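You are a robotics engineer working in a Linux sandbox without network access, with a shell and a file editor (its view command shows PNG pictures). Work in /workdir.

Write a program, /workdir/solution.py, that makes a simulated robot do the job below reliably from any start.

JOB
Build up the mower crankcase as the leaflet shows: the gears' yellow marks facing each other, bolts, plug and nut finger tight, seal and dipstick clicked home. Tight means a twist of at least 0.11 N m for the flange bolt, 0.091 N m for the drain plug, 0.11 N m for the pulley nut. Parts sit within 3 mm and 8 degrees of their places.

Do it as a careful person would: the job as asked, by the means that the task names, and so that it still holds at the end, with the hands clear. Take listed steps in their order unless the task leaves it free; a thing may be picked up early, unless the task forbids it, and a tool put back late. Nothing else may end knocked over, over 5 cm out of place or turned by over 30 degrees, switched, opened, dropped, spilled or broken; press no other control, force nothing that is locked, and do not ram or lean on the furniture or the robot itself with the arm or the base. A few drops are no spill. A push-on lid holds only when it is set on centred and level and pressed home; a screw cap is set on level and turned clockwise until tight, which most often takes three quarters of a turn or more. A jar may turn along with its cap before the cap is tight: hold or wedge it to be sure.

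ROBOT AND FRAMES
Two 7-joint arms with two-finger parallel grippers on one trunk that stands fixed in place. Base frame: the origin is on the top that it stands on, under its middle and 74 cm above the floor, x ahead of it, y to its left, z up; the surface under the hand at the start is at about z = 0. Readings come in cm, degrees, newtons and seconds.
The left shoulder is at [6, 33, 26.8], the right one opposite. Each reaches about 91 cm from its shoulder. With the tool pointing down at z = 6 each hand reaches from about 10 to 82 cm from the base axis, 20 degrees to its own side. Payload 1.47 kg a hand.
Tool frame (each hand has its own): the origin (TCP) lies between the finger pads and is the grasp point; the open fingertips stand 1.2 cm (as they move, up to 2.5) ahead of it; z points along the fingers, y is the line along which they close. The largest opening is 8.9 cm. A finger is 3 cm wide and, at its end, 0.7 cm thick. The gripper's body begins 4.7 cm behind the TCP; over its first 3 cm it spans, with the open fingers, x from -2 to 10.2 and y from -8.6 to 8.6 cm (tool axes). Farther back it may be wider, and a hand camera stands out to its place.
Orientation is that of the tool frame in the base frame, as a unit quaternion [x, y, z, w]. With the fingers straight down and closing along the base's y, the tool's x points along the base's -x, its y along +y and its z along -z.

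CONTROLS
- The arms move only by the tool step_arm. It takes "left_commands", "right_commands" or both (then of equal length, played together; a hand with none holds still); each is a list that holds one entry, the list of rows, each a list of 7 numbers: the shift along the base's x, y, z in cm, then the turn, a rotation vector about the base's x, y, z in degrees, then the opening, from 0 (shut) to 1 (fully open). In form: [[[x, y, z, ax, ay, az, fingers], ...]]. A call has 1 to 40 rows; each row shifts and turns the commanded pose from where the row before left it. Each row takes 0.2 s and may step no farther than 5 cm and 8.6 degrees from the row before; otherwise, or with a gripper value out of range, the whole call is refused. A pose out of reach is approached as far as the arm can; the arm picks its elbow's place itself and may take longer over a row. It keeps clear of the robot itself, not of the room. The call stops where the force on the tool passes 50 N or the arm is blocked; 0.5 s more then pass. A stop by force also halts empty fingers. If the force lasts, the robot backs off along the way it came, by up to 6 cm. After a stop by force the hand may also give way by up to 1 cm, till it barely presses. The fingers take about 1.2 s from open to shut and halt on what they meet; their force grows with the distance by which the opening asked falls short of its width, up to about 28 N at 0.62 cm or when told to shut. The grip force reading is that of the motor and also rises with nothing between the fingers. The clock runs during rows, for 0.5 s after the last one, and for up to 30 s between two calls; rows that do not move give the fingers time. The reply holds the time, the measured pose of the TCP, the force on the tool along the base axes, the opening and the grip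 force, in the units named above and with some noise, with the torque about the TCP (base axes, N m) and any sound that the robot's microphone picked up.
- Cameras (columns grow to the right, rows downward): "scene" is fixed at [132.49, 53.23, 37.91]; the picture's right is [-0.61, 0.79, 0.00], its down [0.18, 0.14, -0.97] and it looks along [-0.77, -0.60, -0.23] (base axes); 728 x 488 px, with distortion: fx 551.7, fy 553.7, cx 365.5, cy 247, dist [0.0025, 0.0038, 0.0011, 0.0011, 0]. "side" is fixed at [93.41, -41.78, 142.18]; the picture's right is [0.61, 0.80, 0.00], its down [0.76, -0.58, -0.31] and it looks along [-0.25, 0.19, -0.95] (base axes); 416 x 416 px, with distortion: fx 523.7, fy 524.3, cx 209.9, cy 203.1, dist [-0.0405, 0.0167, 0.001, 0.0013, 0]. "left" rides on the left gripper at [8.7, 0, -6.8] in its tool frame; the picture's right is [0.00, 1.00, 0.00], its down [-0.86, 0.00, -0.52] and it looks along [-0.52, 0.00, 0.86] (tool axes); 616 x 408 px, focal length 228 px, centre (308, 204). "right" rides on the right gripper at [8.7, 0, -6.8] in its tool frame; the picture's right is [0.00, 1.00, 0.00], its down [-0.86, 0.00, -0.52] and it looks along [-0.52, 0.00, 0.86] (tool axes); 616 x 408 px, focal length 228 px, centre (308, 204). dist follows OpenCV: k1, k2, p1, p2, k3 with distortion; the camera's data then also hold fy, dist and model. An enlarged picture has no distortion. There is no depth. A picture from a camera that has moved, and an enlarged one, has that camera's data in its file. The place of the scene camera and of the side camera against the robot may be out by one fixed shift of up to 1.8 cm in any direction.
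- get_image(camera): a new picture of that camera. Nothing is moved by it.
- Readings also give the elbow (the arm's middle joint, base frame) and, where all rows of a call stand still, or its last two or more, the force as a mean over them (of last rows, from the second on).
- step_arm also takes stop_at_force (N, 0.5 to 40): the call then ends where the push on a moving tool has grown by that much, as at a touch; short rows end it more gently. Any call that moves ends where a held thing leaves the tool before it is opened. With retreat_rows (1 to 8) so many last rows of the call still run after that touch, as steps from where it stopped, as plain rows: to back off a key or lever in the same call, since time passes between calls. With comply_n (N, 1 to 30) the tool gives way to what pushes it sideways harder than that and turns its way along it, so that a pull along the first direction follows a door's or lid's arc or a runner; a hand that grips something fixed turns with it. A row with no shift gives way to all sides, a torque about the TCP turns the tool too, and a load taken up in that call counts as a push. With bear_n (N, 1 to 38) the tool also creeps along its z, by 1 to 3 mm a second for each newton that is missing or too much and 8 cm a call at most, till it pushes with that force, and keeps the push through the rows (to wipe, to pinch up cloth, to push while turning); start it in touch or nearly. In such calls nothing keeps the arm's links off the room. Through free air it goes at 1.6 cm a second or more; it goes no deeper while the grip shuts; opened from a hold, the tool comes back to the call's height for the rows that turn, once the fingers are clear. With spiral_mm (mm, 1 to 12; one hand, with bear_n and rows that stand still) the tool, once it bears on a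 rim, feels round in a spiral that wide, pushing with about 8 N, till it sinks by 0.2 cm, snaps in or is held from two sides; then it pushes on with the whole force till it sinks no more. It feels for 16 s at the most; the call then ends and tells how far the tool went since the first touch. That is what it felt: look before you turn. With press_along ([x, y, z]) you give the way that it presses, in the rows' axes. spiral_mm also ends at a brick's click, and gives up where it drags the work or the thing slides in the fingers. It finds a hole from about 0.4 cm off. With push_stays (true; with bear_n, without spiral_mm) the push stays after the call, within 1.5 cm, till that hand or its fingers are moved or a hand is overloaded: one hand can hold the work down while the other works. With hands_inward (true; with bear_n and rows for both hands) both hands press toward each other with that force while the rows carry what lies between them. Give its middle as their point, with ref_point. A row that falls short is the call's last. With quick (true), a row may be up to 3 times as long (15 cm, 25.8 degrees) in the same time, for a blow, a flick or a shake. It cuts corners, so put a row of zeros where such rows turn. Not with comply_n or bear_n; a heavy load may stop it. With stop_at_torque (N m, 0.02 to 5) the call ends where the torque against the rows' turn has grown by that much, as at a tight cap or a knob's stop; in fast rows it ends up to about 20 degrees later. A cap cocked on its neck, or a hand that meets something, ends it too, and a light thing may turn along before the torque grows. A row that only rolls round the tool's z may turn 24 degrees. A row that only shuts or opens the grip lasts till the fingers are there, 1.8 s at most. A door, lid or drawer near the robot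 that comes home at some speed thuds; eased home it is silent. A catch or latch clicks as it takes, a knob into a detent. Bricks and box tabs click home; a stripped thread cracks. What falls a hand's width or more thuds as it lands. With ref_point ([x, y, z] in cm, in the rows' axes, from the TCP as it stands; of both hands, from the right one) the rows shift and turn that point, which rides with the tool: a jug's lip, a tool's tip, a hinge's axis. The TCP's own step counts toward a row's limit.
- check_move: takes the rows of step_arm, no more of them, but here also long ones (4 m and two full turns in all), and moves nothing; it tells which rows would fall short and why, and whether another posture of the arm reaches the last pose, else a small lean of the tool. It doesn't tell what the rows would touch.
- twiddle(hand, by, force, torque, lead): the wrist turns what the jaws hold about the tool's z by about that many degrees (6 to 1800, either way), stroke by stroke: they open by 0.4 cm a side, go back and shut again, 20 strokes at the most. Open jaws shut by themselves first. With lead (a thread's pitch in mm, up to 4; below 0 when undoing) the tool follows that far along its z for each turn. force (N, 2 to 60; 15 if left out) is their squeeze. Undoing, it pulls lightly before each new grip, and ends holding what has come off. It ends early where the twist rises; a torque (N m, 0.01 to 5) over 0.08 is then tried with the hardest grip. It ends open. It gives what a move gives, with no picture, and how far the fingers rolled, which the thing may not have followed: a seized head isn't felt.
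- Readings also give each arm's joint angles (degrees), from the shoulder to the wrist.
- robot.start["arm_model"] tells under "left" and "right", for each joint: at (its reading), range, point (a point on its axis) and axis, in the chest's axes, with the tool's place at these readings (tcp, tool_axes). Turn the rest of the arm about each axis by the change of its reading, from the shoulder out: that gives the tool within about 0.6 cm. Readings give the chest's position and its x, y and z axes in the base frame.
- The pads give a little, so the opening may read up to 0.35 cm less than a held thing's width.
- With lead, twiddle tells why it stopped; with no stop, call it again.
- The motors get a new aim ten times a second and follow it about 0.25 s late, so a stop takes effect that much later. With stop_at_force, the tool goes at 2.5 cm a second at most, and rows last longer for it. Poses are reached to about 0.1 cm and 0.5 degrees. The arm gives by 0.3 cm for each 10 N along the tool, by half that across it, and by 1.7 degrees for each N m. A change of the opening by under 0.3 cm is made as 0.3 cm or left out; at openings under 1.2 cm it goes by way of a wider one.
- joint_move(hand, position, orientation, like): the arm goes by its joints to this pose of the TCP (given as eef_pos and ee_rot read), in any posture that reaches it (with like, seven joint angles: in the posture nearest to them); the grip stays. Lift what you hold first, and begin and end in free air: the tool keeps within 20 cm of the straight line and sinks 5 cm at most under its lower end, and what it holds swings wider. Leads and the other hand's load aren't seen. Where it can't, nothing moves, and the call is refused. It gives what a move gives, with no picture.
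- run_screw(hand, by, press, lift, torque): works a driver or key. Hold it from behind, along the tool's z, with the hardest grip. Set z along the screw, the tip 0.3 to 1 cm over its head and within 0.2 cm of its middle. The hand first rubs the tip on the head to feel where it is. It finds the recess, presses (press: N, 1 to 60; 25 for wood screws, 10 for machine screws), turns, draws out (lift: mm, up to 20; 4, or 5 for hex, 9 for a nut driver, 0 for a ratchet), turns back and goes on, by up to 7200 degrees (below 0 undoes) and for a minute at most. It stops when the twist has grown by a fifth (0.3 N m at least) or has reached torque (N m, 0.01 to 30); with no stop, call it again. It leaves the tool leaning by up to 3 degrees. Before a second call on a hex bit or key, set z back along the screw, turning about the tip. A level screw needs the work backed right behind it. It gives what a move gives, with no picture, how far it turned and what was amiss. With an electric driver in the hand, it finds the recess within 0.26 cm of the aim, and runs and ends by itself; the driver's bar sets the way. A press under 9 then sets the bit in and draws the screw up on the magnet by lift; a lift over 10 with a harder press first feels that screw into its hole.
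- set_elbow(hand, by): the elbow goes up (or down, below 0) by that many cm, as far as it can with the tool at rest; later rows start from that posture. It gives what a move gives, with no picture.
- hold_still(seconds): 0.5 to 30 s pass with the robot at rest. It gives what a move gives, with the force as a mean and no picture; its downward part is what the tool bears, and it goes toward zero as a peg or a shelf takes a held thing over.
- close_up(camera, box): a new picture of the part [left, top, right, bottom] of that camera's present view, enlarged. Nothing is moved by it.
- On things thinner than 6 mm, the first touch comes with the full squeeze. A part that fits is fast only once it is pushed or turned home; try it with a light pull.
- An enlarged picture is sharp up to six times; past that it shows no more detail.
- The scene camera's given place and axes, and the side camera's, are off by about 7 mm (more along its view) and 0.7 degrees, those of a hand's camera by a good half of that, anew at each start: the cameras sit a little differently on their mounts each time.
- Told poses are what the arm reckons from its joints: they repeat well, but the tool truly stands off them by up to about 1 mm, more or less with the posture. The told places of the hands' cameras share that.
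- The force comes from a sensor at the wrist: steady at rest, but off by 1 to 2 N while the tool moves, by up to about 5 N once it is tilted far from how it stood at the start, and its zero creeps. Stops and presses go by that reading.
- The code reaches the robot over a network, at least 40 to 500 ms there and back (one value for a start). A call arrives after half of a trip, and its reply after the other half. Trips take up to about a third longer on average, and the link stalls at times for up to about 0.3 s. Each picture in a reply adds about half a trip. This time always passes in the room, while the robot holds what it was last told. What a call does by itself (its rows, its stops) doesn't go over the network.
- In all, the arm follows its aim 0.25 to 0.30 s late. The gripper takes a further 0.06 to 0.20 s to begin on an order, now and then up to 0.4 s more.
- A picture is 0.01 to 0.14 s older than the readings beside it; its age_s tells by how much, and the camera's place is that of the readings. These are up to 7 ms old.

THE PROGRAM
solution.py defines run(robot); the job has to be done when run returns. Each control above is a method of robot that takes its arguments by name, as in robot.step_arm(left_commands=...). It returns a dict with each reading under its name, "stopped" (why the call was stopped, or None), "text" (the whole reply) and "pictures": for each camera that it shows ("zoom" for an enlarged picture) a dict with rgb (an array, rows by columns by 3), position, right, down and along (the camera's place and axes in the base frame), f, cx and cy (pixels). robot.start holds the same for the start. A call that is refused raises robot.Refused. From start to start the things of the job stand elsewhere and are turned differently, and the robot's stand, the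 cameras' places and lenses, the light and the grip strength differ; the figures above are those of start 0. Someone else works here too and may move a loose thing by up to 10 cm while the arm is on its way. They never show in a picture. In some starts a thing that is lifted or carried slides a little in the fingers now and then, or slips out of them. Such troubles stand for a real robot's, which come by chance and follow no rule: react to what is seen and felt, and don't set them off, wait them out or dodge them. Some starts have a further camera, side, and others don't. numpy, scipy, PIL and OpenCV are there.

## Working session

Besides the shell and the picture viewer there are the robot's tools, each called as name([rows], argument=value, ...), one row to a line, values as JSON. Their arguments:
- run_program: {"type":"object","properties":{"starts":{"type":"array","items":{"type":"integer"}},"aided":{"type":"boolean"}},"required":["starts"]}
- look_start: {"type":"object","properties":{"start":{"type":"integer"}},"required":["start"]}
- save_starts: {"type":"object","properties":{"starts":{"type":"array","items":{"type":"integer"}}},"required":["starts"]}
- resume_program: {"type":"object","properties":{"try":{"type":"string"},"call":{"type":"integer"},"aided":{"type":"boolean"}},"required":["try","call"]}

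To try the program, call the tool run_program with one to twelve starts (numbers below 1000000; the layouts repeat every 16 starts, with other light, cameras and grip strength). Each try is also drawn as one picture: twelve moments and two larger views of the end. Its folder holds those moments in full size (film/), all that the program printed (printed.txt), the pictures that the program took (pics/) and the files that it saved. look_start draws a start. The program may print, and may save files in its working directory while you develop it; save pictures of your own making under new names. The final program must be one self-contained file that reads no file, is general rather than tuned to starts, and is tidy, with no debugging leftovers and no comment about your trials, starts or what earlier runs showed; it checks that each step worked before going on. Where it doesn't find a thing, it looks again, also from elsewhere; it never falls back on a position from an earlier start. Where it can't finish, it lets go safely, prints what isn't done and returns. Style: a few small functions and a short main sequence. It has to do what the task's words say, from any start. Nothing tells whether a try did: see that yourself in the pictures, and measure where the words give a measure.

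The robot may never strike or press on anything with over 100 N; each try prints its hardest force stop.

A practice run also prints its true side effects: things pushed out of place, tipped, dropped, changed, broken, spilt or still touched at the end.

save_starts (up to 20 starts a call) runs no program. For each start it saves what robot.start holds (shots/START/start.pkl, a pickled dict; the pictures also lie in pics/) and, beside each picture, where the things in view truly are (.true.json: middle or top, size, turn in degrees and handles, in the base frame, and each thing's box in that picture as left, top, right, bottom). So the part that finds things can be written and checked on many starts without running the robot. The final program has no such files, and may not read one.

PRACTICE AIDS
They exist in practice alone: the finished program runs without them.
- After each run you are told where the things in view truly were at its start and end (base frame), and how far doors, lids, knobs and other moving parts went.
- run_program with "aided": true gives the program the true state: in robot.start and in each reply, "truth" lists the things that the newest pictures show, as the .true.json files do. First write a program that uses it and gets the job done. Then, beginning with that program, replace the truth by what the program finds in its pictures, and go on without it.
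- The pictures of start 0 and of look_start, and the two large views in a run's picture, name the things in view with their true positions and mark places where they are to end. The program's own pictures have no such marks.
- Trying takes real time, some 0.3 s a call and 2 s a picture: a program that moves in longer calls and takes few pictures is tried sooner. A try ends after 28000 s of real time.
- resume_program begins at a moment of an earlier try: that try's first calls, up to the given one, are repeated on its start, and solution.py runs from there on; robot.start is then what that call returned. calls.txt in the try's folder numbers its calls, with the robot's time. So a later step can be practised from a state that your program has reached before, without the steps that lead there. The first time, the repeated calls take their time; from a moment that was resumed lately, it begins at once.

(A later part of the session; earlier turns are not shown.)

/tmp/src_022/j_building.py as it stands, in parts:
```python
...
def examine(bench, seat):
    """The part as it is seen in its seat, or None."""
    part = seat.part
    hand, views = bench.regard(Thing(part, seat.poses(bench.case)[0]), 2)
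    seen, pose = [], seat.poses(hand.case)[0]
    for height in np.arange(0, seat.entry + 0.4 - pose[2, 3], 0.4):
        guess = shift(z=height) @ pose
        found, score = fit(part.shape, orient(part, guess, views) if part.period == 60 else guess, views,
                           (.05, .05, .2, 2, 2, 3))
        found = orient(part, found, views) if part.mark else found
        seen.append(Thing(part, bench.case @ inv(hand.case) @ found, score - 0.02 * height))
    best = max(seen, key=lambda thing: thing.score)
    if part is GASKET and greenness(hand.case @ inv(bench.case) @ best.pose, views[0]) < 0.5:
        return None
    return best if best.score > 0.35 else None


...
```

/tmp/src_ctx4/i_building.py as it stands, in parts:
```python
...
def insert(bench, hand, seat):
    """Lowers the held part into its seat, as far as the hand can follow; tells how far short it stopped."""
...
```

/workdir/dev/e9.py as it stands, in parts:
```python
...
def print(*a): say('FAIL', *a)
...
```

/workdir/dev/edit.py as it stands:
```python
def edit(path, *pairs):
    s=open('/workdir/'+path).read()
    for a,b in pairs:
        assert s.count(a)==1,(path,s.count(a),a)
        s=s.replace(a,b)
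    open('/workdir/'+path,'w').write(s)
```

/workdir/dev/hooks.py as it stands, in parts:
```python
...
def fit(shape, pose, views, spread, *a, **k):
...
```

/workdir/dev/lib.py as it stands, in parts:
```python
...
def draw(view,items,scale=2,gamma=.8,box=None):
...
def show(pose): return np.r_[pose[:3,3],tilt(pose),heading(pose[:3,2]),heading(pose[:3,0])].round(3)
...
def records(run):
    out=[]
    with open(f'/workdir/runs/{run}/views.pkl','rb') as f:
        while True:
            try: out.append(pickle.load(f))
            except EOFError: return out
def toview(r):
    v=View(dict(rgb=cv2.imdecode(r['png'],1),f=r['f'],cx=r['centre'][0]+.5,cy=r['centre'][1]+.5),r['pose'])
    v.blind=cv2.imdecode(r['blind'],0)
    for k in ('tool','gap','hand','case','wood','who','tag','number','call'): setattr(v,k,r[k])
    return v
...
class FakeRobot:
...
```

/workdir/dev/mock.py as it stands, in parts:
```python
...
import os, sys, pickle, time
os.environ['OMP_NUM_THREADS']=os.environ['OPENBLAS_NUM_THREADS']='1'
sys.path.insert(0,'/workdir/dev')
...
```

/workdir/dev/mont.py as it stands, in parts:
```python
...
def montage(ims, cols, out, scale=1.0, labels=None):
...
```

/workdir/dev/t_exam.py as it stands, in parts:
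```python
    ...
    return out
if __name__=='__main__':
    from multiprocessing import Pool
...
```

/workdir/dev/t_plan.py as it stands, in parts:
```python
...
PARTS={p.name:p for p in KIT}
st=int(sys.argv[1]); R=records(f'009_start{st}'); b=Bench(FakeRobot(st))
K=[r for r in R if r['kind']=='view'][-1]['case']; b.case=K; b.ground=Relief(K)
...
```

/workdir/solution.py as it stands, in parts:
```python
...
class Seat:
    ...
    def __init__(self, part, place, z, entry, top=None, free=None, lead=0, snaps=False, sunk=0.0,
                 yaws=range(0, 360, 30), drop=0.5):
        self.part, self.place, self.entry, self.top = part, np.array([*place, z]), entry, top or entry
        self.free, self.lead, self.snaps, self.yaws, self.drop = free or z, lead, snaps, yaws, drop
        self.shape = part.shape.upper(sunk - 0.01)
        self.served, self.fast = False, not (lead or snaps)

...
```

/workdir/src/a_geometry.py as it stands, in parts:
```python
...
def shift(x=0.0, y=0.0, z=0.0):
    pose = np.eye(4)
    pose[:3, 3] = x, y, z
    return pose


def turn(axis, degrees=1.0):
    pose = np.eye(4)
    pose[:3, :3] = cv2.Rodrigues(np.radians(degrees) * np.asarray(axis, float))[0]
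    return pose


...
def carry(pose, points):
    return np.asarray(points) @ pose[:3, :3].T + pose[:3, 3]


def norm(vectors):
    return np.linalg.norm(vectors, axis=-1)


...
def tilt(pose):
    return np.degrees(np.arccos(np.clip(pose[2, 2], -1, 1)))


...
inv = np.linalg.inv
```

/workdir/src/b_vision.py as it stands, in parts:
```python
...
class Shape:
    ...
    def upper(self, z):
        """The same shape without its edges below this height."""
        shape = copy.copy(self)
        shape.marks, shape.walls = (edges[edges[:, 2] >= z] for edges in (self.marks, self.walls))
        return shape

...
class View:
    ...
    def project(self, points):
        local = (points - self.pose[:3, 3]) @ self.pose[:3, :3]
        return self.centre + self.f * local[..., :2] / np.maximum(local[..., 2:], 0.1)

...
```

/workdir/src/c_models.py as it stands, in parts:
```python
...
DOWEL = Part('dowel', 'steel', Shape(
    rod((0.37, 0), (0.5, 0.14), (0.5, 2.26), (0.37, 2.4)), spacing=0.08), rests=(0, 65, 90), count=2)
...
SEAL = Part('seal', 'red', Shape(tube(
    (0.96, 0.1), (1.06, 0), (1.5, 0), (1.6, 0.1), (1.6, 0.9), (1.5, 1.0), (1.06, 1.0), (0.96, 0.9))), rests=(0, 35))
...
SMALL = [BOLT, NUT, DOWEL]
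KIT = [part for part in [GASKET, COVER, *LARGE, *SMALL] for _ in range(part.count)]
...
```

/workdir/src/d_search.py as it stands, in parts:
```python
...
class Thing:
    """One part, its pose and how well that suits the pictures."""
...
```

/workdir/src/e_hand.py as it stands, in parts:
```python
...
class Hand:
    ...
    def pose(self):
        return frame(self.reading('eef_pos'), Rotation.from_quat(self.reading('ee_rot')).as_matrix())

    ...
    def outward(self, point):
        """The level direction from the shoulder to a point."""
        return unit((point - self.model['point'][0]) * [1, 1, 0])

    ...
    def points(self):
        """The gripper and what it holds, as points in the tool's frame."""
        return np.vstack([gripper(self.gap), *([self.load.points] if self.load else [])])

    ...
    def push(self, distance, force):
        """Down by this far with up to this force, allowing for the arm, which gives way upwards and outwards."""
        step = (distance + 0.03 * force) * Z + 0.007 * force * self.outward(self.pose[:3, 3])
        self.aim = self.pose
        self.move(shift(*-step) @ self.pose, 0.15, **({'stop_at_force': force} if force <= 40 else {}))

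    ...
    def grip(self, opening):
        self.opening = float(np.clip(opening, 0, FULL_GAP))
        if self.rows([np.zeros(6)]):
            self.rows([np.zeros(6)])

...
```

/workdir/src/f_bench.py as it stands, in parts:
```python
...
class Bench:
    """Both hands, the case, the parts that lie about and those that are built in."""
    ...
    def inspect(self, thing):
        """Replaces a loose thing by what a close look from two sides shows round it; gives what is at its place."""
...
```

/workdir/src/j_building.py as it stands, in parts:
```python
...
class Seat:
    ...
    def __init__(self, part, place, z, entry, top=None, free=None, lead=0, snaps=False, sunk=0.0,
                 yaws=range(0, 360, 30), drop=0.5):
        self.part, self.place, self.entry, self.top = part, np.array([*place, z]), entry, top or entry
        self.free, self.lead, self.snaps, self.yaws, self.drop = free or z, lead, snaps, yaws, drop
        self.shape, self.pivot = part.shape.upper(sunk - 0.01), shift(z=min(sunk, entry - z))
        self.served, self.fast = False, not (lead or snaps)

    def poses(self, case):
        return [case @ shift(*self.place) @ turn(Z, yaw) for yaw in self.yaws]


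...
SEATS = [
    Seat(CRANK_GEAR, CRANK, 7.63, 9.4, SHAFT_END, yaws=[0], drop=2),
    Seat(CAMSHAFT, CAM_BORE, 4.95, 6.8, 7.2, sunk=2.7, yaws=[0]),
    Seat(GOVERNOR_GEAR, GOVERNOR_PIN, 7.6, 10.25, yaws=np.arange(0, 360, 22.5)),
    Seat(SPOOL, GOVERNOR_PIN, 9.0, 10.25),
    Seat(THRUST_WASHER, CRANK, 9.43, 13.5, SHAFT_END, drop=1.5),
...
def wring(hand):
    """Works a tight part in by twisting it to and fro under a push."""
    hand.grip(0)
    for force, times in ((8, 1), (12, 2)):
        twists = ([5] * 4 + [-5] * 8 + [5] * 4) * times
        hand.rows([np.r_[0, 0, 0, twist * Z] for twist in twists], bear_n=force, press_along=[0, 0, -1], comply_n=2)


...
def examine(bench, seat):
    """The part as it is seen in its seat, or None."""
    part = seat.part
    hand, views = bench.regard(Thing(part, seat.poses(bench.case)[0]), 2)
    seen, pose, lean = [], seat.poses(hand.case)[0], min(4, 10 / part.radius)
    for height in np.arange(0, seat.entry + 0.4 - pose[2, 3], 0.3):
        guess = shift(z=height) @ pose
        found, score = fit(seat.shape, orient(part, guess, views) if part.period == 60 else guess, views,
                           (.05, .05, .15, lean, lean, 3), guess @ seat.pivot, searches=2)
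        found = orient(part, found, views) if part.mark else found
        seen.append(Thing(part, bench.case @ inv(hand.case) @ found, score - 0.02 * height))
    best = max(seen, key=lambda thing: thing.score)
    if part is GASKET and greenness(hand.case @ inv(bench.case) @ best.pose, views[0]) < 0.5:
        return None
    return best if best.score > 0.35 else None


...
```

```bash
cd /workdir && cat > /tmp/v.py <<'EOF'
import sys; sys.path.insert(0,'/workdir/dev')
from lib import *
import types
ims=[]
for run,n,step in (('022_start4',48,7),('022_start13',51,7),('021_start4',119,6),('021_start4',121,6),('021_start4',123,6),('021_start4',125,6),('021_start4',137,7),('021_start10',85,6)):
    V={r['number']:r for r in records(run) if r['kind']=='view'}
    views=[toview(V[n]),toview(V[n+1])]; K=views[0].case; seat=SEATS[step]
    F=[]
    for z in np.arange(8.3,9.6,.1):
        for dx in (-.2,0,.2):
            for dy in (-.2,0,.2):
                F.append(fit(seat.shape,K@shift(seat.place[0]+dx,seat.place[1]+dy,z),views,(.08,.08,.08,0,0,0)))
    p,s=max(F,key=lambda f:f[1])
    print(run,n,round(s,2),(carry(inv(K),p[:3,3])-seat.place).round(2))
    for v in views:
        u,w=v.project(carry(K,(*seat.place[:2],10.3))); r=1.3*v.f/norm(p[:3,3]-v.pose[:3,3])*1.1
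        ims.append(cv2.resize(draw(v,[(seat.shape,p)],2,box=(u-r,w-r,u+r,w+r)),(240,240)))
montage(ims,4,'/tmp/m.png')
EOF
python3 /tmp/v.py
```

```text
022_start4 48 0.69 [ 0.31 -0.12  0.23]
022_start13 51 0.77 [ 0.15 -0.16  0.01]
021_start4 119 0.66 [0.3  0.18 0.34]
021_start4 121 0.74 [0.33 0.07 0.27]
021_start4 123 0.7 [ 0.33 -0.12  0.29]
021_start4 125 0.68 [ 0.34 -0.16  0.22]
021_start4 137 0.68 [ 0.36 -0.17  0.36]
021_start10 85 0.66 [0.25 0.15 0.24]
```

View /tmp/m.png

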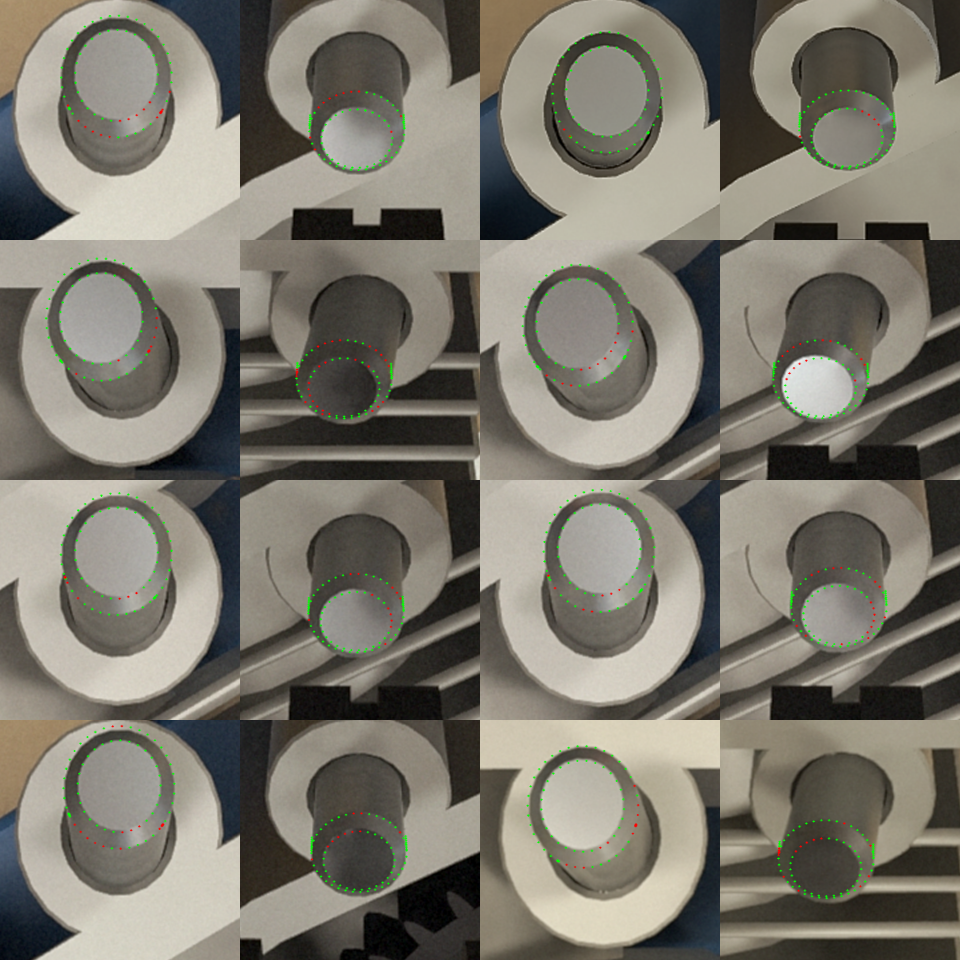

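```bash
cd /workdir && python3 - <<'EOF'
import sys; sys.path.insert(0,'/workdir/dev')
from edit import edit
edit('src/j_building.py',
("        self.shape, self.pivot = part.shape.upper(sunk - 0.01), shift(z=min(sunk, entry - z))\n","        self.shape = part.shape.upper(sunk - 0.01)\n"),
("(.05, .05, .15, lean, lean, 3), guess @ seat.pivot, searches=2)","(.05, .05, .15, lean, lean, 3), searches=2)"),
("min(4, 10 / part.radius)\n","max(2, 12 / max(part.height, part.radius))\n"))
EOF
python3 dev/t_exam.py 6,7 022_start4 022_start13 022_start10; time python3 dev/t_exam.py 0,3,4,6,7,8,10,14,15,16,17,18,19 021_start4 021_start10 021_start8 021_start3
```

```text
022_start4 6 dowel v33 [0.09 0.05 0.07] tilt 4.6 s 0.72 misfit 0.57
022_start4 7 dowel v48 [ 0.05 -0.   -0.01] tilt 5.6 s 0.59 misfit 0.70
022_start13 6 dowel v35 [ 0.07 -0.03  0.04] tilt 3.3 s 0.76 misfit 0.42
022_start13 7 dowel v51 [ 0.1  -0.11  0.02] tilt 4.0 s 0.77 misfit 0.50
022_start10 6 dowel v36 None
021_start4 0 crank gear v23 [ 0.01 -0.07  0.07] tilt 0.9 s 0.65 misfit 0.28
021_start4 3 governor spool v63 [ 0.04 -0.04  0.09] tilt 0.1 s 0.77 misfit 0.36
021_start4 4 thrust washer v72 [-0.02 -0.04 -0.13] tilt 1.4 s 0.60 misfit 0.51
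021_start4 6 dowel v119 [0.16 0.08 0.37] tilt 8.7 s 0.71 misfit 1.50
021_start4 6 dowel v121 [0.18 0.03 0.3 ] tilt 8.4 s 0.73 misfit 1.18
021_start4 6 dowel v123 [ 0.    0.03 -0.19] tilt 2.7 s 0.54 misfit 0.76
021_start4 6 dowel v125 [-0.01  0.02 -0.24] tilt 1.5 s 0.50 misfit 0.95
021_start4 7 dowel v137 [-0.    0.02 -0.14] tilt 0.6 s 0.53 misfit 0.54
021_start4 8 gasket v147 [ 0.13 -0.36  1.53] tilt 8.5 s 0.73 misfit 7.80
021_start4 8 gasket v149 [ 0.15  0.02 -0.08] tilt 0.6 s 0.78 misfit 0.53
021_start4 10 bolt v169 [ 0.09 -0.04  0.09] tilt 0.4 s 0.75 misfit 0.37
021_start4 14 seal v227 [ 0.07 -0.1   0.72] tilt 14.0 s 0.67 misfit 2.86
021_start4 14 seal v229 [ 0.03 -0.03  0.18] tilt 0.5 s 0.68 misfit 0.72
021_start4 14 seal v231 [ 0.03 -0.04  0.05] tilt 1.4 s 0.68 misfit 0.21
021_start4 15 dipstick v254 [-0.05 -0.03  0.14] tilt 0.3 s 0.65 misfit 0.58
021_start4 15 dipstick v256 [-0.02  0.02  0.02] tilt 0.3 s 0.66 misfit 0.09
021_start4 16 drain plug v268 [ 0.13 -0.05  0.05] tilt 0.3 s 0.77 misfit 0.48
021_start4 17 pulley v277 [ 0.09 -0.02 -0.03] tilt 1.6 s 0.81 misfit 0.37
021_start4 18 pulley washer v286 [ 0.04  0.01 -0.1 ] tilt 0.8 s 0.81 misfit 0.39
021_start4 19 nut v299 [ 0.1  -0.04  0.09] tilt 1.4 s 0.78 misfit 0.38
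021_start10 0 crank gear v23 [0.09 0.03 0.06] tilt 0.5 s 0.63 misfit 0.33
021_start10 3 governor spool v54 [ 0.07 -0.04  0.  ] tilt 0.3 s 0.77 misfit 0.27
021_start10 4 thrust washer v63 [ 0.04 -0.02 -0.1 ] tilt 1.7 s 0.57 misfit 0.41
021_start10 6 dowel v85 [0.13 0.06 0.28] tilt 7.5 s 0.69 misfit 1.13
021_start10 7 dowel v97 [ 0.06 -0.06  0.02] tilt 3.5 s 0.74 misfit 0.43
021_start10 8 gasket v104 [ 0.08 -0.03  1.35] tilt 5.6 s 0.73 misfit 5.40
021_start10 8 gasket v106 [ 0.1   0.02 -0.01] tilt 0.3 s 0.77 misfit 0.36
021_start10 10 bolt v133 [ 0.06 -0.01  0.05] tilt 0.4 s 0.73 misfit 0.20
021_start10 14 seal v212 [ 0.05 -0.07  0.2 ] tilt 0.6 s 0.69 misfit 0.80
021_start10 14 seal v214 [ 0.05 -0.04  0.04] tilt 0.5 s 0.68 misfit 0.21
021_start10 15 dipstick v229 [ 0.05 -0.04  0.07] tilt 1.0 s 0.67 misfit 0.26
021_start10 15 dipstick v231 [ 0.01 -0.03  0.14] tilt 2.1 s 0.66 misfit 0.55
021_start10 16 drain plug v240 [ 0.06 -0.05  0.03] tilt 0.5 s 0.76 misfit 0.25
021_start10 17 pulley v249 [ 0.04  0.01 -0.08] tilt 1.3 s 0.82 misfit 0.31
021_start10 18 pulley washer v258 [ 0.05 -0.03 -0.04] tilt 0.9 s 0.81 misfit 0.18
021_start10 19 nut v267 [ 0.08 -0.01  0.04] tilt 0.5 s 0.73 misfit 0.27
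021_start8 0 crank gear v23 [ 0.03 -0.02  0.02] tilt 0.6 s 0.61 misfit 0.25
021_start8 3 governor spool v50 [ 0.06 -0.05  0.11] tilt 0.3 s 0.74 misfit 0.44
021_start8 4 thrust washer v59 [ 0.06 -0.02 -0.06] tilt 4.5 s 0.68 misfit 0.64
021_start8 6 dowel v151 [ 0.16 -0.06  0.26] tilt 6.9 s 0.69 misfit 1.03
021_start8 6 dowel v153 [ 0.17 -0.02  0.22] tilt 7.8 s 0.72 misfit 0.97
021_start8 6 dowel v155 [0.17 0.04 0.22] tilt 7.7 s 0.69 misfit 0.96
021_start8 7 dowel v164 [0.15 0.04 0.17] tilt 6.3 s 0.78 misfit 0.79
021_start8 7 dowel v166 [0.15 0.01 0.18] tilt 6.6 s 0.77 misfit 0.83
021_start8 7 dowel v168 [ 0.16 -0.06  0.17] tilt 6.4 s 0.77 misfit 0.80
021_start8 8 gasket v175 [ 0.15 -0.04 -0.08] tilt 0.1 s 0.81 misfit 0.53
021_start8 10 bolt v193 [ 0.05 -0.01  0.01] tilt 0.3 s 0.72 misfit 0.17
021_start8 14 seal v256 [ 0.14 -0.03  0.21] tilt 0.3 s 0.69 misfit 0.84
021_start8 14 seal v258 [0.13 0.   0.08] tilt 1.3 s 0.67 misfit 0.42
021_start8 15 dipstick v276 [0.05 0.01 0.09] tilt 1.1 s 0.64 misfit 0.36
021_start8 15 dipstick v278 [ 0.02 -0.03  0.19] tilt 1.6 s 0.67 misfit 0.75
021_start8 15 dipstick v280 [ 0.04 -0.01  0.06] tilt 1.9 s 0.65 misfit 0.25
021_start8 16 drain plug v289 [ 0.16 -0.02  0.04] tilt 0.4 s 0.82 misfit 0.54
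021_start8 17 pulley v298 [ 0.12  0.01 -0.05] tilt 1.8 s 0.79 misfit 0.41
021_start8 18 pulley washer v307 [ 0.11 -0.01 -0.01] tilt 1.0 s 0.80 misfit 0.38
021_start8 19 nut v316 [ 0.14 -0.    0.08] tilt 0.1 s 0.69 misfit 0.47
021_start3 0 crank gear v23 [0.02 0.02 0.08] tilt 0.9 s 0.66 misfit 0.32
021_start3 3 governor spool v50 [ 0.04 -0.01  0.02] tilt 0.1 s 0.77 misfit 0.14
021_start3 4 thrust washer v59 [-0.01  0.03 -0.07] tilt 4.0 s 0.63 misfit 0.56
021_start3 6 dowel v88 [0.13 0.07 0.42] tilt 8.3 s 0.74 misfit 1.70
021_start3 6 dowel v90 [0.13 0.08 0.37] tilt 8.0 s 0.73 misfit 1.47
021_start3 6 dowel v92 [ 0.14 -0.06  0.36] tilt 7.0 s 0.72 misfit 1.43
021_start3 6 dowel v94 [ 0.12 -0.06  0.27] tilt 7.4 s 0.74 misfit 1.09
021_start3 6 dowel v96 [ 0.13 -0.07  0.34] tilt 7.3 s 0.74 misfit 1.37
021_start3 6 dowel v98 [-0.02  0.04 -0.11] tilt 2.6 s 0.48 misfit 0.45
021_start3 7 dowel v107 [0.08 0.09 0.14] tilt 6.5 s 0.64 misfit 0.81
021_start3 7 dowel v109 [0.13 0.04 0.22] tilt 6.7 s 0.76 misfit 0.88
021_start3 8 gasket v119 [0.2  0.03 1.01] tilt 5.5 s 0.77 misfit 5.01
021_start3 8 gasket v121 [0.08 0.05 0.66] tilt 5.2 s 0.79 misfit 4.78
021_start3 8 gasket v123 [0.03 0.05 0.02] tilt 0.1 s 0.79 misfit 0.20
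021_start3 10 bolt v141 [0.03 0.01 0.05] tilt 0.3 s 0.75 misfit 0.19
021_start3 14 seal v202 [ 0.1  -0.06  0.75] tilt 15.2 s 0.72 misfit 3.01
021_start3 14 seal v204 [ 0.04 -0.01  0.54] tilt 9.3 s 0.69 misfit 2.16
021_start3 14 seal v206 [ 0.01 -0.01  0.04] tilt 3.2 s 0.68 misfit 0.43
021_start3 15 dipstick v218 [-0.02  0.04  0.08] tilt 1.2 s 0.68 misfit 0.32
021_start3 15 dipstick v220 [ 0.02  0.02 -0.01] tilt 1.0 s 0.71 misfit 0.12
021_start3 16 drain plug v229 [0.05 0.   0.07] tilt 0.4 s 0.81 misfit 0.26
021_start3 17 pulley v238 [ 0.04  0.03 -0.07] tilt 1.2 s 0.81 misfit 0.28
021_start3 18 pulley washer v247 [ 0.01  0.05 -0.05] tilt 1.2 s 0.80 misfit 0.22
021_start3 19 nut v259 [ 0.06  0.01 -0.01] tilt 1.7 s 0.73 misfit 0.21
real	0m15.741s
user	0m29.118s
sys	0m0.356s
```

```bash
cd /workdir && python3 - <<'EOF'
import sys; sys.path.insert(0,'/workdir/dev')
from edit import edit
edit('src/j_building.py',
('''    seen, pose, lean = [], seat.poses(hand.case)[0], max(2, 12 / max(part.height, part.radius))
    for height in np.arange(0, seat.entry + 0.4 - pose[2, 3], 0.3):
        guess = shift(z=height) @ pose
''','''    seen, pose = [], seat.poses(hand.case)[0]
    leans = [turn(turn(Z, way)[:3, 0], 6) for way in range(0, 360, 60) if part in (DOWEL, SEAL)]
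    for height, lean in itertools.product(np.arange(0, seat.entry + 0.4 - pose[2, 3], 0.3), [np.eye(4), *leans]):
        guess = shift(z=height) @ pose @ lean
'''),
("(.05, .05, .15, lean, lean, 3), searches=2)","(.05, .05, .15, 2, 2, 3), searches=2)"))
EOF
time python3 dev/t_exam.py 6,7,14 022_start4 022_start13 021_start4 021_start10 021_start8 021_start3
```

```text
022_start4 6 dowel v33 [0.08 0.05 0.07] tilt 5.0 s 0.72 misfit 0.62
022_start4 7 dowel v48 [ 0.17 -0.08  0.24] tilt 7.3 s 0.73 misfit 0.97
022_start13 6 dowel v35 [ 0.06 -0.04  0.04] tilt 3.8 s 0.76 misfit 0.48
022_start13 7 dowel v51 [ 0.08 -0.14  0.02] tilt 4.0 s 0.78 misfit 0.52
021_start4 6 dowel v119 [0.16 0.09 0.37] tilt 8.5 s 0.72 misfit 1.49
021_start4 6 dowel v121 [0.19 0.04 0.3 ] tilt 8.0 s 0.74 misfit 1.19
021_start4 6 dowel v123 [ 0.19 -0.06  0.32] tilt 8.2 s 0.71 misfit 1.29
021_start4 6 dowel v125 [ 0.19 -0.09  0.25] tilt 8.6 s 0.71 misfit 1.07
021_start4 7 dowel v137 [ 0.2  -0.1   0.36] tilt 8.7 s 0.74 misfit 1.45
021_start4 14 seal v227 [ 0.07 -0.1   0.71] tilt 13.6 s 0.67 misfit 2.84
021_start4 14 seal v229 [ 0.03 -0.02  0.18] tilt 0.7 s 0.68 misfit 0.74
021_start4 14 seal v231 [ 0.02 -0.04  0.06] tilt 1.9 s 0.68 misfit 0.26
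021_start10 6 dowel v85 [0.14 0.08 0.28] tilt 6.8 s 0.71 misfit 1.13
021_start10 7 dowel v97 [ 0.05 -0.05  0.02] tilt 4.0 s 0.74 misfit 0.50
021_start10 14 seal v212 [ 0.04 -0.07  0.21] tilt 0.4 s 0.69 misfit 0.82
021_start10 14 seal v214 [ 0.05 -0.04  0.04] tilt 1.1 s 0.69 misfit 0.21
021_start8 6 dowel v151 [ 0.16 -0.05  0.25] tilt 6.8 s 0.69 misfit 1.02
021_start8 6 dowel v153 [ 0.18 -0.02  0.22] tilt 7.6 s 0.72 misfit 0.95
021_start8 6 dowel v155 [0.18 0.04 0.22] tilt 7.6 s 0.69 misfit 0.95
021_start8 7 dowel v164 [0.15 0.03 0.17] tilt 6.5 s 0.78 misfit 0.81
021_start8 7 dowel v166 [0.15 0.03 0.18] tilt 6.4 s 0.79 misfit 0.81
021_start8 7 dowel v168 [ 0.17 -0.05  0.17] tilt 6.5 s 0.78 misfit 0.81
021_start8 14 seal v256 [ 0.14 -0.03  0.21] tilt 0.6 s 0.69 misfit 0.85
021_start8 14 seal v258 [ 0.12 -0.01  0.1 ] tilt 2.3 s 0.67 misfit 0.42
021_start3 6 dowel v88 [0.14 0.07 0.42] tilt 8.0 s 0.74 misfit 1.69
021_start3 6 dowel v90 [0.13 0.08 0.37] tilt 7.8 s 0.74 misfit 1.47
021_start3 6 dowel v92 [ 0.14 -0.06  0.36] tilt 7.0 s 0.72 misfit 1.43
021_start3 6 dowel v94 [ 0.12 -0.06  0.27] tilt 7.3 s 0.74 misfit 1.09
021_start3 6 dowel v96 [ 0.13 -0.07  0.34] tilt 7.2 s 0.74 misfit 1.37
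021_start3 6 dowel v98 [ 0.15 -0.08  0.33] tilt 7.5 s 0.73 misfit 1.33
021_start3 7 dowel v107 [0.08 0.09 0.14] tilt 6.6 s 0.64 misfit 0.83
021_start3 7 dowel v109 [0.13 0.05 0.22] tilt 6.5 s 0.77 misfit 0.89
021_start3 14 seal v202 [ 0.1  -0.06  0.75] tilt 14.8 s 0.72 misfit 2.99
021_start3 14 seal v204 [ 0.04 -0.01  0.54] tilt 9.1 s 0.69 misfit 2.14
021_start3 14 seal v206 [ 0.01 -0.    0.03] tilt 2.2 s 0.68 misfit 0.30
real	0m22.051s
user	0m36.176s
sys	0m0.247s
```

```bash
cd /workdir && python3 - <<'EOF'
import sys; sys.path.insert(0,'/workdir/dev')
from edit import edit
edit('src/j_building.py',
('''    """Works a tight part in by twisting it to and fro under a push."""
    hand.grip(0)
    for force, times in ((8, 1), (12, 2)):
        twists = ([5] * 4 + [-5] * 8 + [5] * 4) * times
        hand.rows([np.r_[0, 0, 0, twist * Z] for twist in twists], bear_n=force, press_along=[0, 0, -1], comply_n=2)
''','''    """Works a tight part in by twisting it to and fro under a push, which makes the arm give way outwards."""
    hand.grip(0)
    for force, times in ((8, 1), (12, 2)):
        rows = np.outer(([5] * 4 + [-5] * 8 + [5] * 4) * times, [0, 0, 0, 0, 0, 1.0])
        rows[:4, :3] = -0.0025 * force * hand.outward(hand.pose[:3, 3])
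        hand.rows(rows, bear_n=force, press_along=[0, 0, -1], comply_n=2)
'''))
EOF
cat > dev/t_loose.py <<'EOF'
"""replays the 009 close looks through Bench.inspect and saves the loose things for mock.py"""
import sys; sys.path.insert(0,'/workdir/dev')
import os; os.environ['OMP_NUM_THREADS']=os.environ['OPENBLAS_NUM_THREADS']='1'
from lib import *
import types
cv2.setNumThreads(1)
PARTS={p.name:p for p in KIT}
def one(st):
    R=records(f'009_start{st}'); b=Bench(FakeRobot(st)); b.loose=[Thing(PARTS[n],p,s) for n,p,s in [r for r in R if r['kind']=='loose'][0]['things']]
    for t in b.loose: t.vague=t.part in SMALL
    V=[r for r in R if r['kind']=='view' and r['tag']]; lines=[]
    for a,c in zip(V[::2],V[1::2]):
        th=[t for t in b.loose if np.allclose(t.pose,a['tag'][1])]
        if not th: continue
        views=[toview(a),toview(c)]; b.case=K=views[0].case; b.regard=lambda *x:(types.SimpleNamespace(case=K),views)
        b.inspect(th[0])
    for t in sorted(b.loose,key=lambda t:KIT.index(t.part)):
        if t.part in SMALL or 3<tilt(t.pose) or t.score<.45: lines.append(f'{st} {t.part.name[:9]:9}{"?"*t.vague} {t.score:.2f} {show(inv(b.case)@t.pose).round(1)[:5]} low {t.points[:,2].min():.2f}')
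    lines.append(f'{st} count {len(b.loose)} missing {[p.name for p in set(KIT) if sum(t.part is p for t in b.loose)!=p.count]}')
    pickle.dump([(t.part.name,t.pose,t.score,t.vague) for t in b.loose],open(f'/workdir/data/loose{st%16}.pkl','wb'))
    return lines
if __name__=='__main__':
    from multiprocessing import Pool
    for lines in Pool(2).imap(one,map(int,sys.argv[1:])): print('\n'.join(lines))
EOF
time python3 dev/t_loose.py 17 18 21 22 25 28 29 31
```

```text
17 bearing   0.44 [  5.4 -40.8   1.    0.   67.1] low 0.98
17 pulley    0.70 [ 2.5 42.9  0.6 12.3 90.2] low 0.03
17 dipstick  0.48 [10.1 -0.8  2.  90.2 86. ] low 0.98
17 bolt      0.48 [-12.4  16.2   1.3  77.9 -54.1] low 0.98
17 bolt      0.56 [ 15.2  13.3   1.9 110.8 -45.3] low -0.02
17 bolt      0.51 [-14.1   9.5   1.3  78.5 114.1] low 0.98
17 bolt      0.60 [ 17.6   4.8   0.3  55.1 140.1] low 0.07
17 nut       0.62 [  14.1   22.4    1.     3.  -114.3] low 0.97
17 dowel     0.72 [12.9 -4.   1.   0.  52.1] low 1.04
17 dowel     0.54 [17.2 -6.   0.4 88.4  4.4] low -0.09
17 count 20 missing []
18 bolt      0.50 [  -6.9   13.5    1.3   78.5 -179.8] low 0.98
18 bolt      0.50 [17.3 10.9  0.4 78.3 88.7] low -0.01
18 bolt      0.55 [ 15.    9.2   1.3  78.6 -92.6] low 0.97
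18 bolt      0.50 [ 16.1  -1.4   1.3  78.3 152.8] low 0.95
18 nut       0.58 [16.6 20.1  0.7 38.2  5.2] low 0.07
18 dowel     0.58 [ 18.5   4.1   0.5  89.7 179.9] low -0.05
18 dowel     0.62 [13.8 -7.   1.4 60.8 89. ] low 1.02
18 count 19 missing ['dipstick']
21 bearing   0.44 [  6.3 -33.1   1.    0.   51.4] low 1.02
21 dipstick  0.69 [ 15.6  10.7   2.1  89.9 169.3] low 1.08
21 seal      0.73 [ 2.3 41.8  0.7 25.3 90.3] low 0.03
21 bolt      0.46 [ 13.7  20.5   1.4  78.3 -56. ] low 1.02
21 bolt      0.48 [ -6.3  15.7   1.4  78.6 -55.3] low 0.98
21 bolt      0.41 [  9.7   9.3   1.4  78.2 -66.6] low 1.04
21 bolt      0.51 [ 10.4   0.9   1.3  77.9 -30.1] low 0.93
21 nut       0.59 [ 12.4  37.8   1.    0.  106.2] low 0.99
21 dowel     0.59 [16.8  4.9  0.1  0.  50.4] low 0.07
21 dowel     0.72 [ 10.1 -10.2   1.    2.3 -80.4] low 0.98
21 count 20 missing []
22 cover     0.78 [-12.6  36.4   1.    4.3 147.1] low 0.21
22 dipstick  0.64 [  -1.7   16.5    2.2   91.9 -132.5] low 0.97
22 seal      0.66 [14.1 41.2  0.9 35.3 89.7] low 0.01
22 bolt      0.43 [-0.9 14.9  1.4 78.6 72.1] low 1.02
22 bolt      0.43 [  19.6   16.     0.3   69.7 -167.6] low -0.05
22 bolt      0.40 [ 9.   9.3  1.4 78.8 -1.7] low 0.99
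22 bolt      0.45 [13.3  4.2  1.3 78.5 27.9] low 0.98
22 nut       0.58 [ 6.1 42.3  0.   0.  95.3] low 0.04
22 dowel     0.71 [ 17.  -19.4   0.    0.   90.5] low 0.01
22 dowel     0.73 [ 16.7 -34.3   0.    0.   75.4] low 0.00
22 count 20 missing []
25 bearing   0.45 [  4.6 -39.9   1.    0.   30.4] low 1.02
25 pulley    0.69 [-4.6 42.4  0.7 14.1 91. ] low 0.02
25 dipstick  0.68 [  9.5   5.2   1.9  89.8 -16.6] low 0.91
25 seal      0.71 [ 3.6 41.7  0.7 26.9 90.6] low 0.04
25 bolt      0.46 [   2.4   15.7    1.4   78.5 -172.3] low 0.99
25 bolt      0.47 [ 12.6  11.6   1.4  78.  170.7] low 1.03
25 bolt      0.58 [ 19.8   6.7   0.3  78.2 165.7] low -0.01
25 bolt      0.51 [ 10.7  -0.3   1.4  78.4 -11. ] low 1.02
25 nut       0.62 [  15.9   20.6    1.     0.  -129.7] low 0.98
25 dowel     0.51 [16.9  1.2  0.1  0.  14.9] low 0.05
25 dowel     0.57 [ 15.5 -27.5   1.2   1.2 -20.5] low 1.24
25 count 20 missing []
28 dipstick  0.65 [  7.3  17.3   2.   89.7 -64.7] low 1.00
28 drain plu 0.57 [ 16.9  26.6   1.2 104.8  -6.9] low -0.09
28 seal      0.67 [10.3 41.2  0.9 35.3 90.1] low -0.01
28 bolt      0.47 [  -0.7   13.8    1.4   78.1 -179.3] low 1.03
28 bolt      0.41 [  14.1   10.4    1.5   78.4 -164.4] low 1.09
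28 bolt      0.52 [ 14.9   8.5   1.8 109.2 -13.2] low -0.05
28 bolt      0.46 [ 8.8 -1.9  1.4 78.7 15.4] low 1.01
28 nut       0.52 [16.4 37.9  0.6 39.5 -3.7] low 0.01
28 dowel     0.63 [  16.6  -10.6    0.     0.  -168.7] low 0.04
28 dowel     0.67 [ 16.6 -20.9   0.    0.   38.5] low 0.01
28 count 20 missing []
29 bolt      0.57 [12.7 18.4  1.2  0.  72.2] low 1.23
29 bolt      0.44 [  10.    16.3    1.4   78.7 -122.7] low 0.99
29 bolt      0.47 [ -8.2  15.6   1.4  78.9 -46.9] low 0.98
29 nut       0.50 [17.  29.   0.9 89.3 -6.8] low 0.02
29 dowel     0.67 [  16.8    8.4    0.     0.  -125.5] low 0.01
29 dowel     0.44 [ 10.8 -43.4   0.6  86.3  75.6] low 0.08
29 count 18 missing ['dipstick', 'bolt']
31 bearing   0.45 [  3.3 -37.2   1.    0.  -27.6] low 0.97
31 dipstick  0.65 [ -3.3  19.1   2.   88.6 -16.6] low 1.10
31 drain plu 0.58 [ 17.7  35.4   1.2 104.4  -2.5] low -0.08
31 bolt     ? 0.25 [ 16.9 -22.7   0.    0.    0. ] low 0.00
31 bolt      0.49 [ -8.2  13.5   1.4  78.1 100.1] low 1.04
31 bolt      0.43 [   7.    14.9    1.4   76.9 -170.3] low 1.08
31 bolt      0.50 [  6.4  19.6   1.3  78.5 -32.9] low 0.95
31 bolt      0.48 [ 14.5   2.2   1.3  78.1 115.7] low 0.97
31 nut       0.43 [ 10.9  29.2   1.1   0.  161.4] low 1.08
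31 dowel     0.50 [16.  -0.8 -0.6 82.8  4.3] low -1.04
31 count 20 missing ['dowel', 'bolt']
real	3m35.418s
user	6m29.659s
sys	0m4.097s
```

```bash
cd /workdir && ls src dev && wc -l src/*.py && cat dev/e9.py
```

```text
dev:
build.py
core0.py
e1.py
e10.py
e2.py
e3.py
e4.py
e5.py
e6.py
e7.py
e8.py
e9.py
edit.py
find.py
fp.py
hooks.py
lib.py
log.py
lowers.py
mock.py
mont.py
t_exam.py
t_insp.py
t_inv.py
t_loose.py
t_plan.py
t_room.py
util.py
views.py

src:
a_geometry.py
b_vision.py
c_models.py
d_search.py
e_hand.py
f_bench.py
g_grasps.py
h_handling.py
i_gasket.py
j_building.py
z_main.py
   75 src/a_geometry.py
  224 src/b_vision.py
  142 src/c_models.py
  239 src/d_search.py
  306 src/e_hand.py
  195 src/f_bench.py
  106 src/g_grasps.py
  203 src/h_handling.py
   78 src/i_gasket.py
  198 src/j_building.py
   83 src/z_main.py
 1849 total
_examine, _lower, _press, _lay, _shove, _fallen, _survey, _detour, _regrip = examine, lower, press, lay_down, shove, Bench.fallen, Bench.survey, Bench.detour, regrip
def examine(bench, seat):
    t = _examine(bench, seat)
    say(' EXAMINE', seat.part.name, t and (show(inv(bench.case) @ shift(*-bench.case[:3, :3] @ seat.place) @ t.pose), round(float(t.score), 2), 'misfit', round(float(misfit(bench, seat, t)), 2), seat.fast))
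    return t
def lower(hand, seat, lowest):
    say(' LOWER from', show(hand.held), 'to', round(lowest, 2)); r = _lower(hand, seat, lowest); say(' LOWERED', r, show(hand.held)); return r
def press(bench, seat, thing, force):
    say(' PRESS', force); _press(bench, seat, thing, force); say(' PRESSED', seat.fast)
def regrip(bench, seat, thing):
    say(' REGRIP'); _regrip(bench, seat, thing)
def lay_down(bench, hand):
    say(' LAY DOWN', hand.load.part.name); return _lay(bench, hand)
def shove(bench, thing):
    say(' SHOVE', thing.part.name, show(thing.pose)); r = _shove(bench, thing); say(' SHOVED', r, show(thing.pose)); return r
def fallen(self, part):
    r = _fallen(self, part); say(' FALLEN', part.name, r and carry(inv(self.case), r.pose[:3, 3])); return r
def survey(self):
    _survey(self); say(' SURVEY', ' '.join(f"{t.part.name[:8]}{'?' * t.vague}{carry(inv(self.case), t.middle)[:2].round().astype(int).tolist()}" for t in self.loose).replace(', ', ','))
def detour(self, hand, goal, relief):
    r = _detour(self, hand, goal, relief)
    if r: say('  detour', [carry(inv(self.case) @ p, hand.load.middle).round(1).tolist() for p in [hand.aim, *r, goal]])
    return r
Bench.fallen, Bench.survey, Bench.detour = fallen, survey, detour
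def print(*a): say('FAIL', *a)
def run(robot):
    say('layout', layout(robot)); b = Bench(robot); bad = []; COUNT['layout'] = layout(robot); COUNT['bench'] = b
    try:
        b.get_bearings(); b.survey()
    except Exception:
        say(traceback.format_exc()); _print(traceback.format_exc()[-300:]); return
    for k, seat in enumerate(SEATS[:COUNT.get('until', 20)]):
        COUNT['step'] = k
        say('STEP', k, seat.part.name, 'call', COUNT['call'], 't', b.hands[0].readings['time_s'])
        keep(kind='state', step=k, call=COUNT['call'], case=b.case, hands=[(h.camera, h.case, h.wood, h.aim, h.opening) for h in b.hands],
             things=[[(t.part.name, t.pose, t.score, t.vague) for t in g] for g in (b.loose, b.built)])
        try: install(b, seat)
        except Exception as e:
            say('GAVE UP', traceback.format_exc() if not isinstance(e, Failure) else e); bad.append(k)
            if len(bad) > 2: break
            try: recover(b)
            except Exception: say('FAIL2', traceback.format_exc()); break
    _print('bad', bad, 'last', k)
    retire(b)
    say('END t', b.hands[0].readings['time_s'], 'wall', time.time() - COUNT['wall'], 'cpu', time.process_time())
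```

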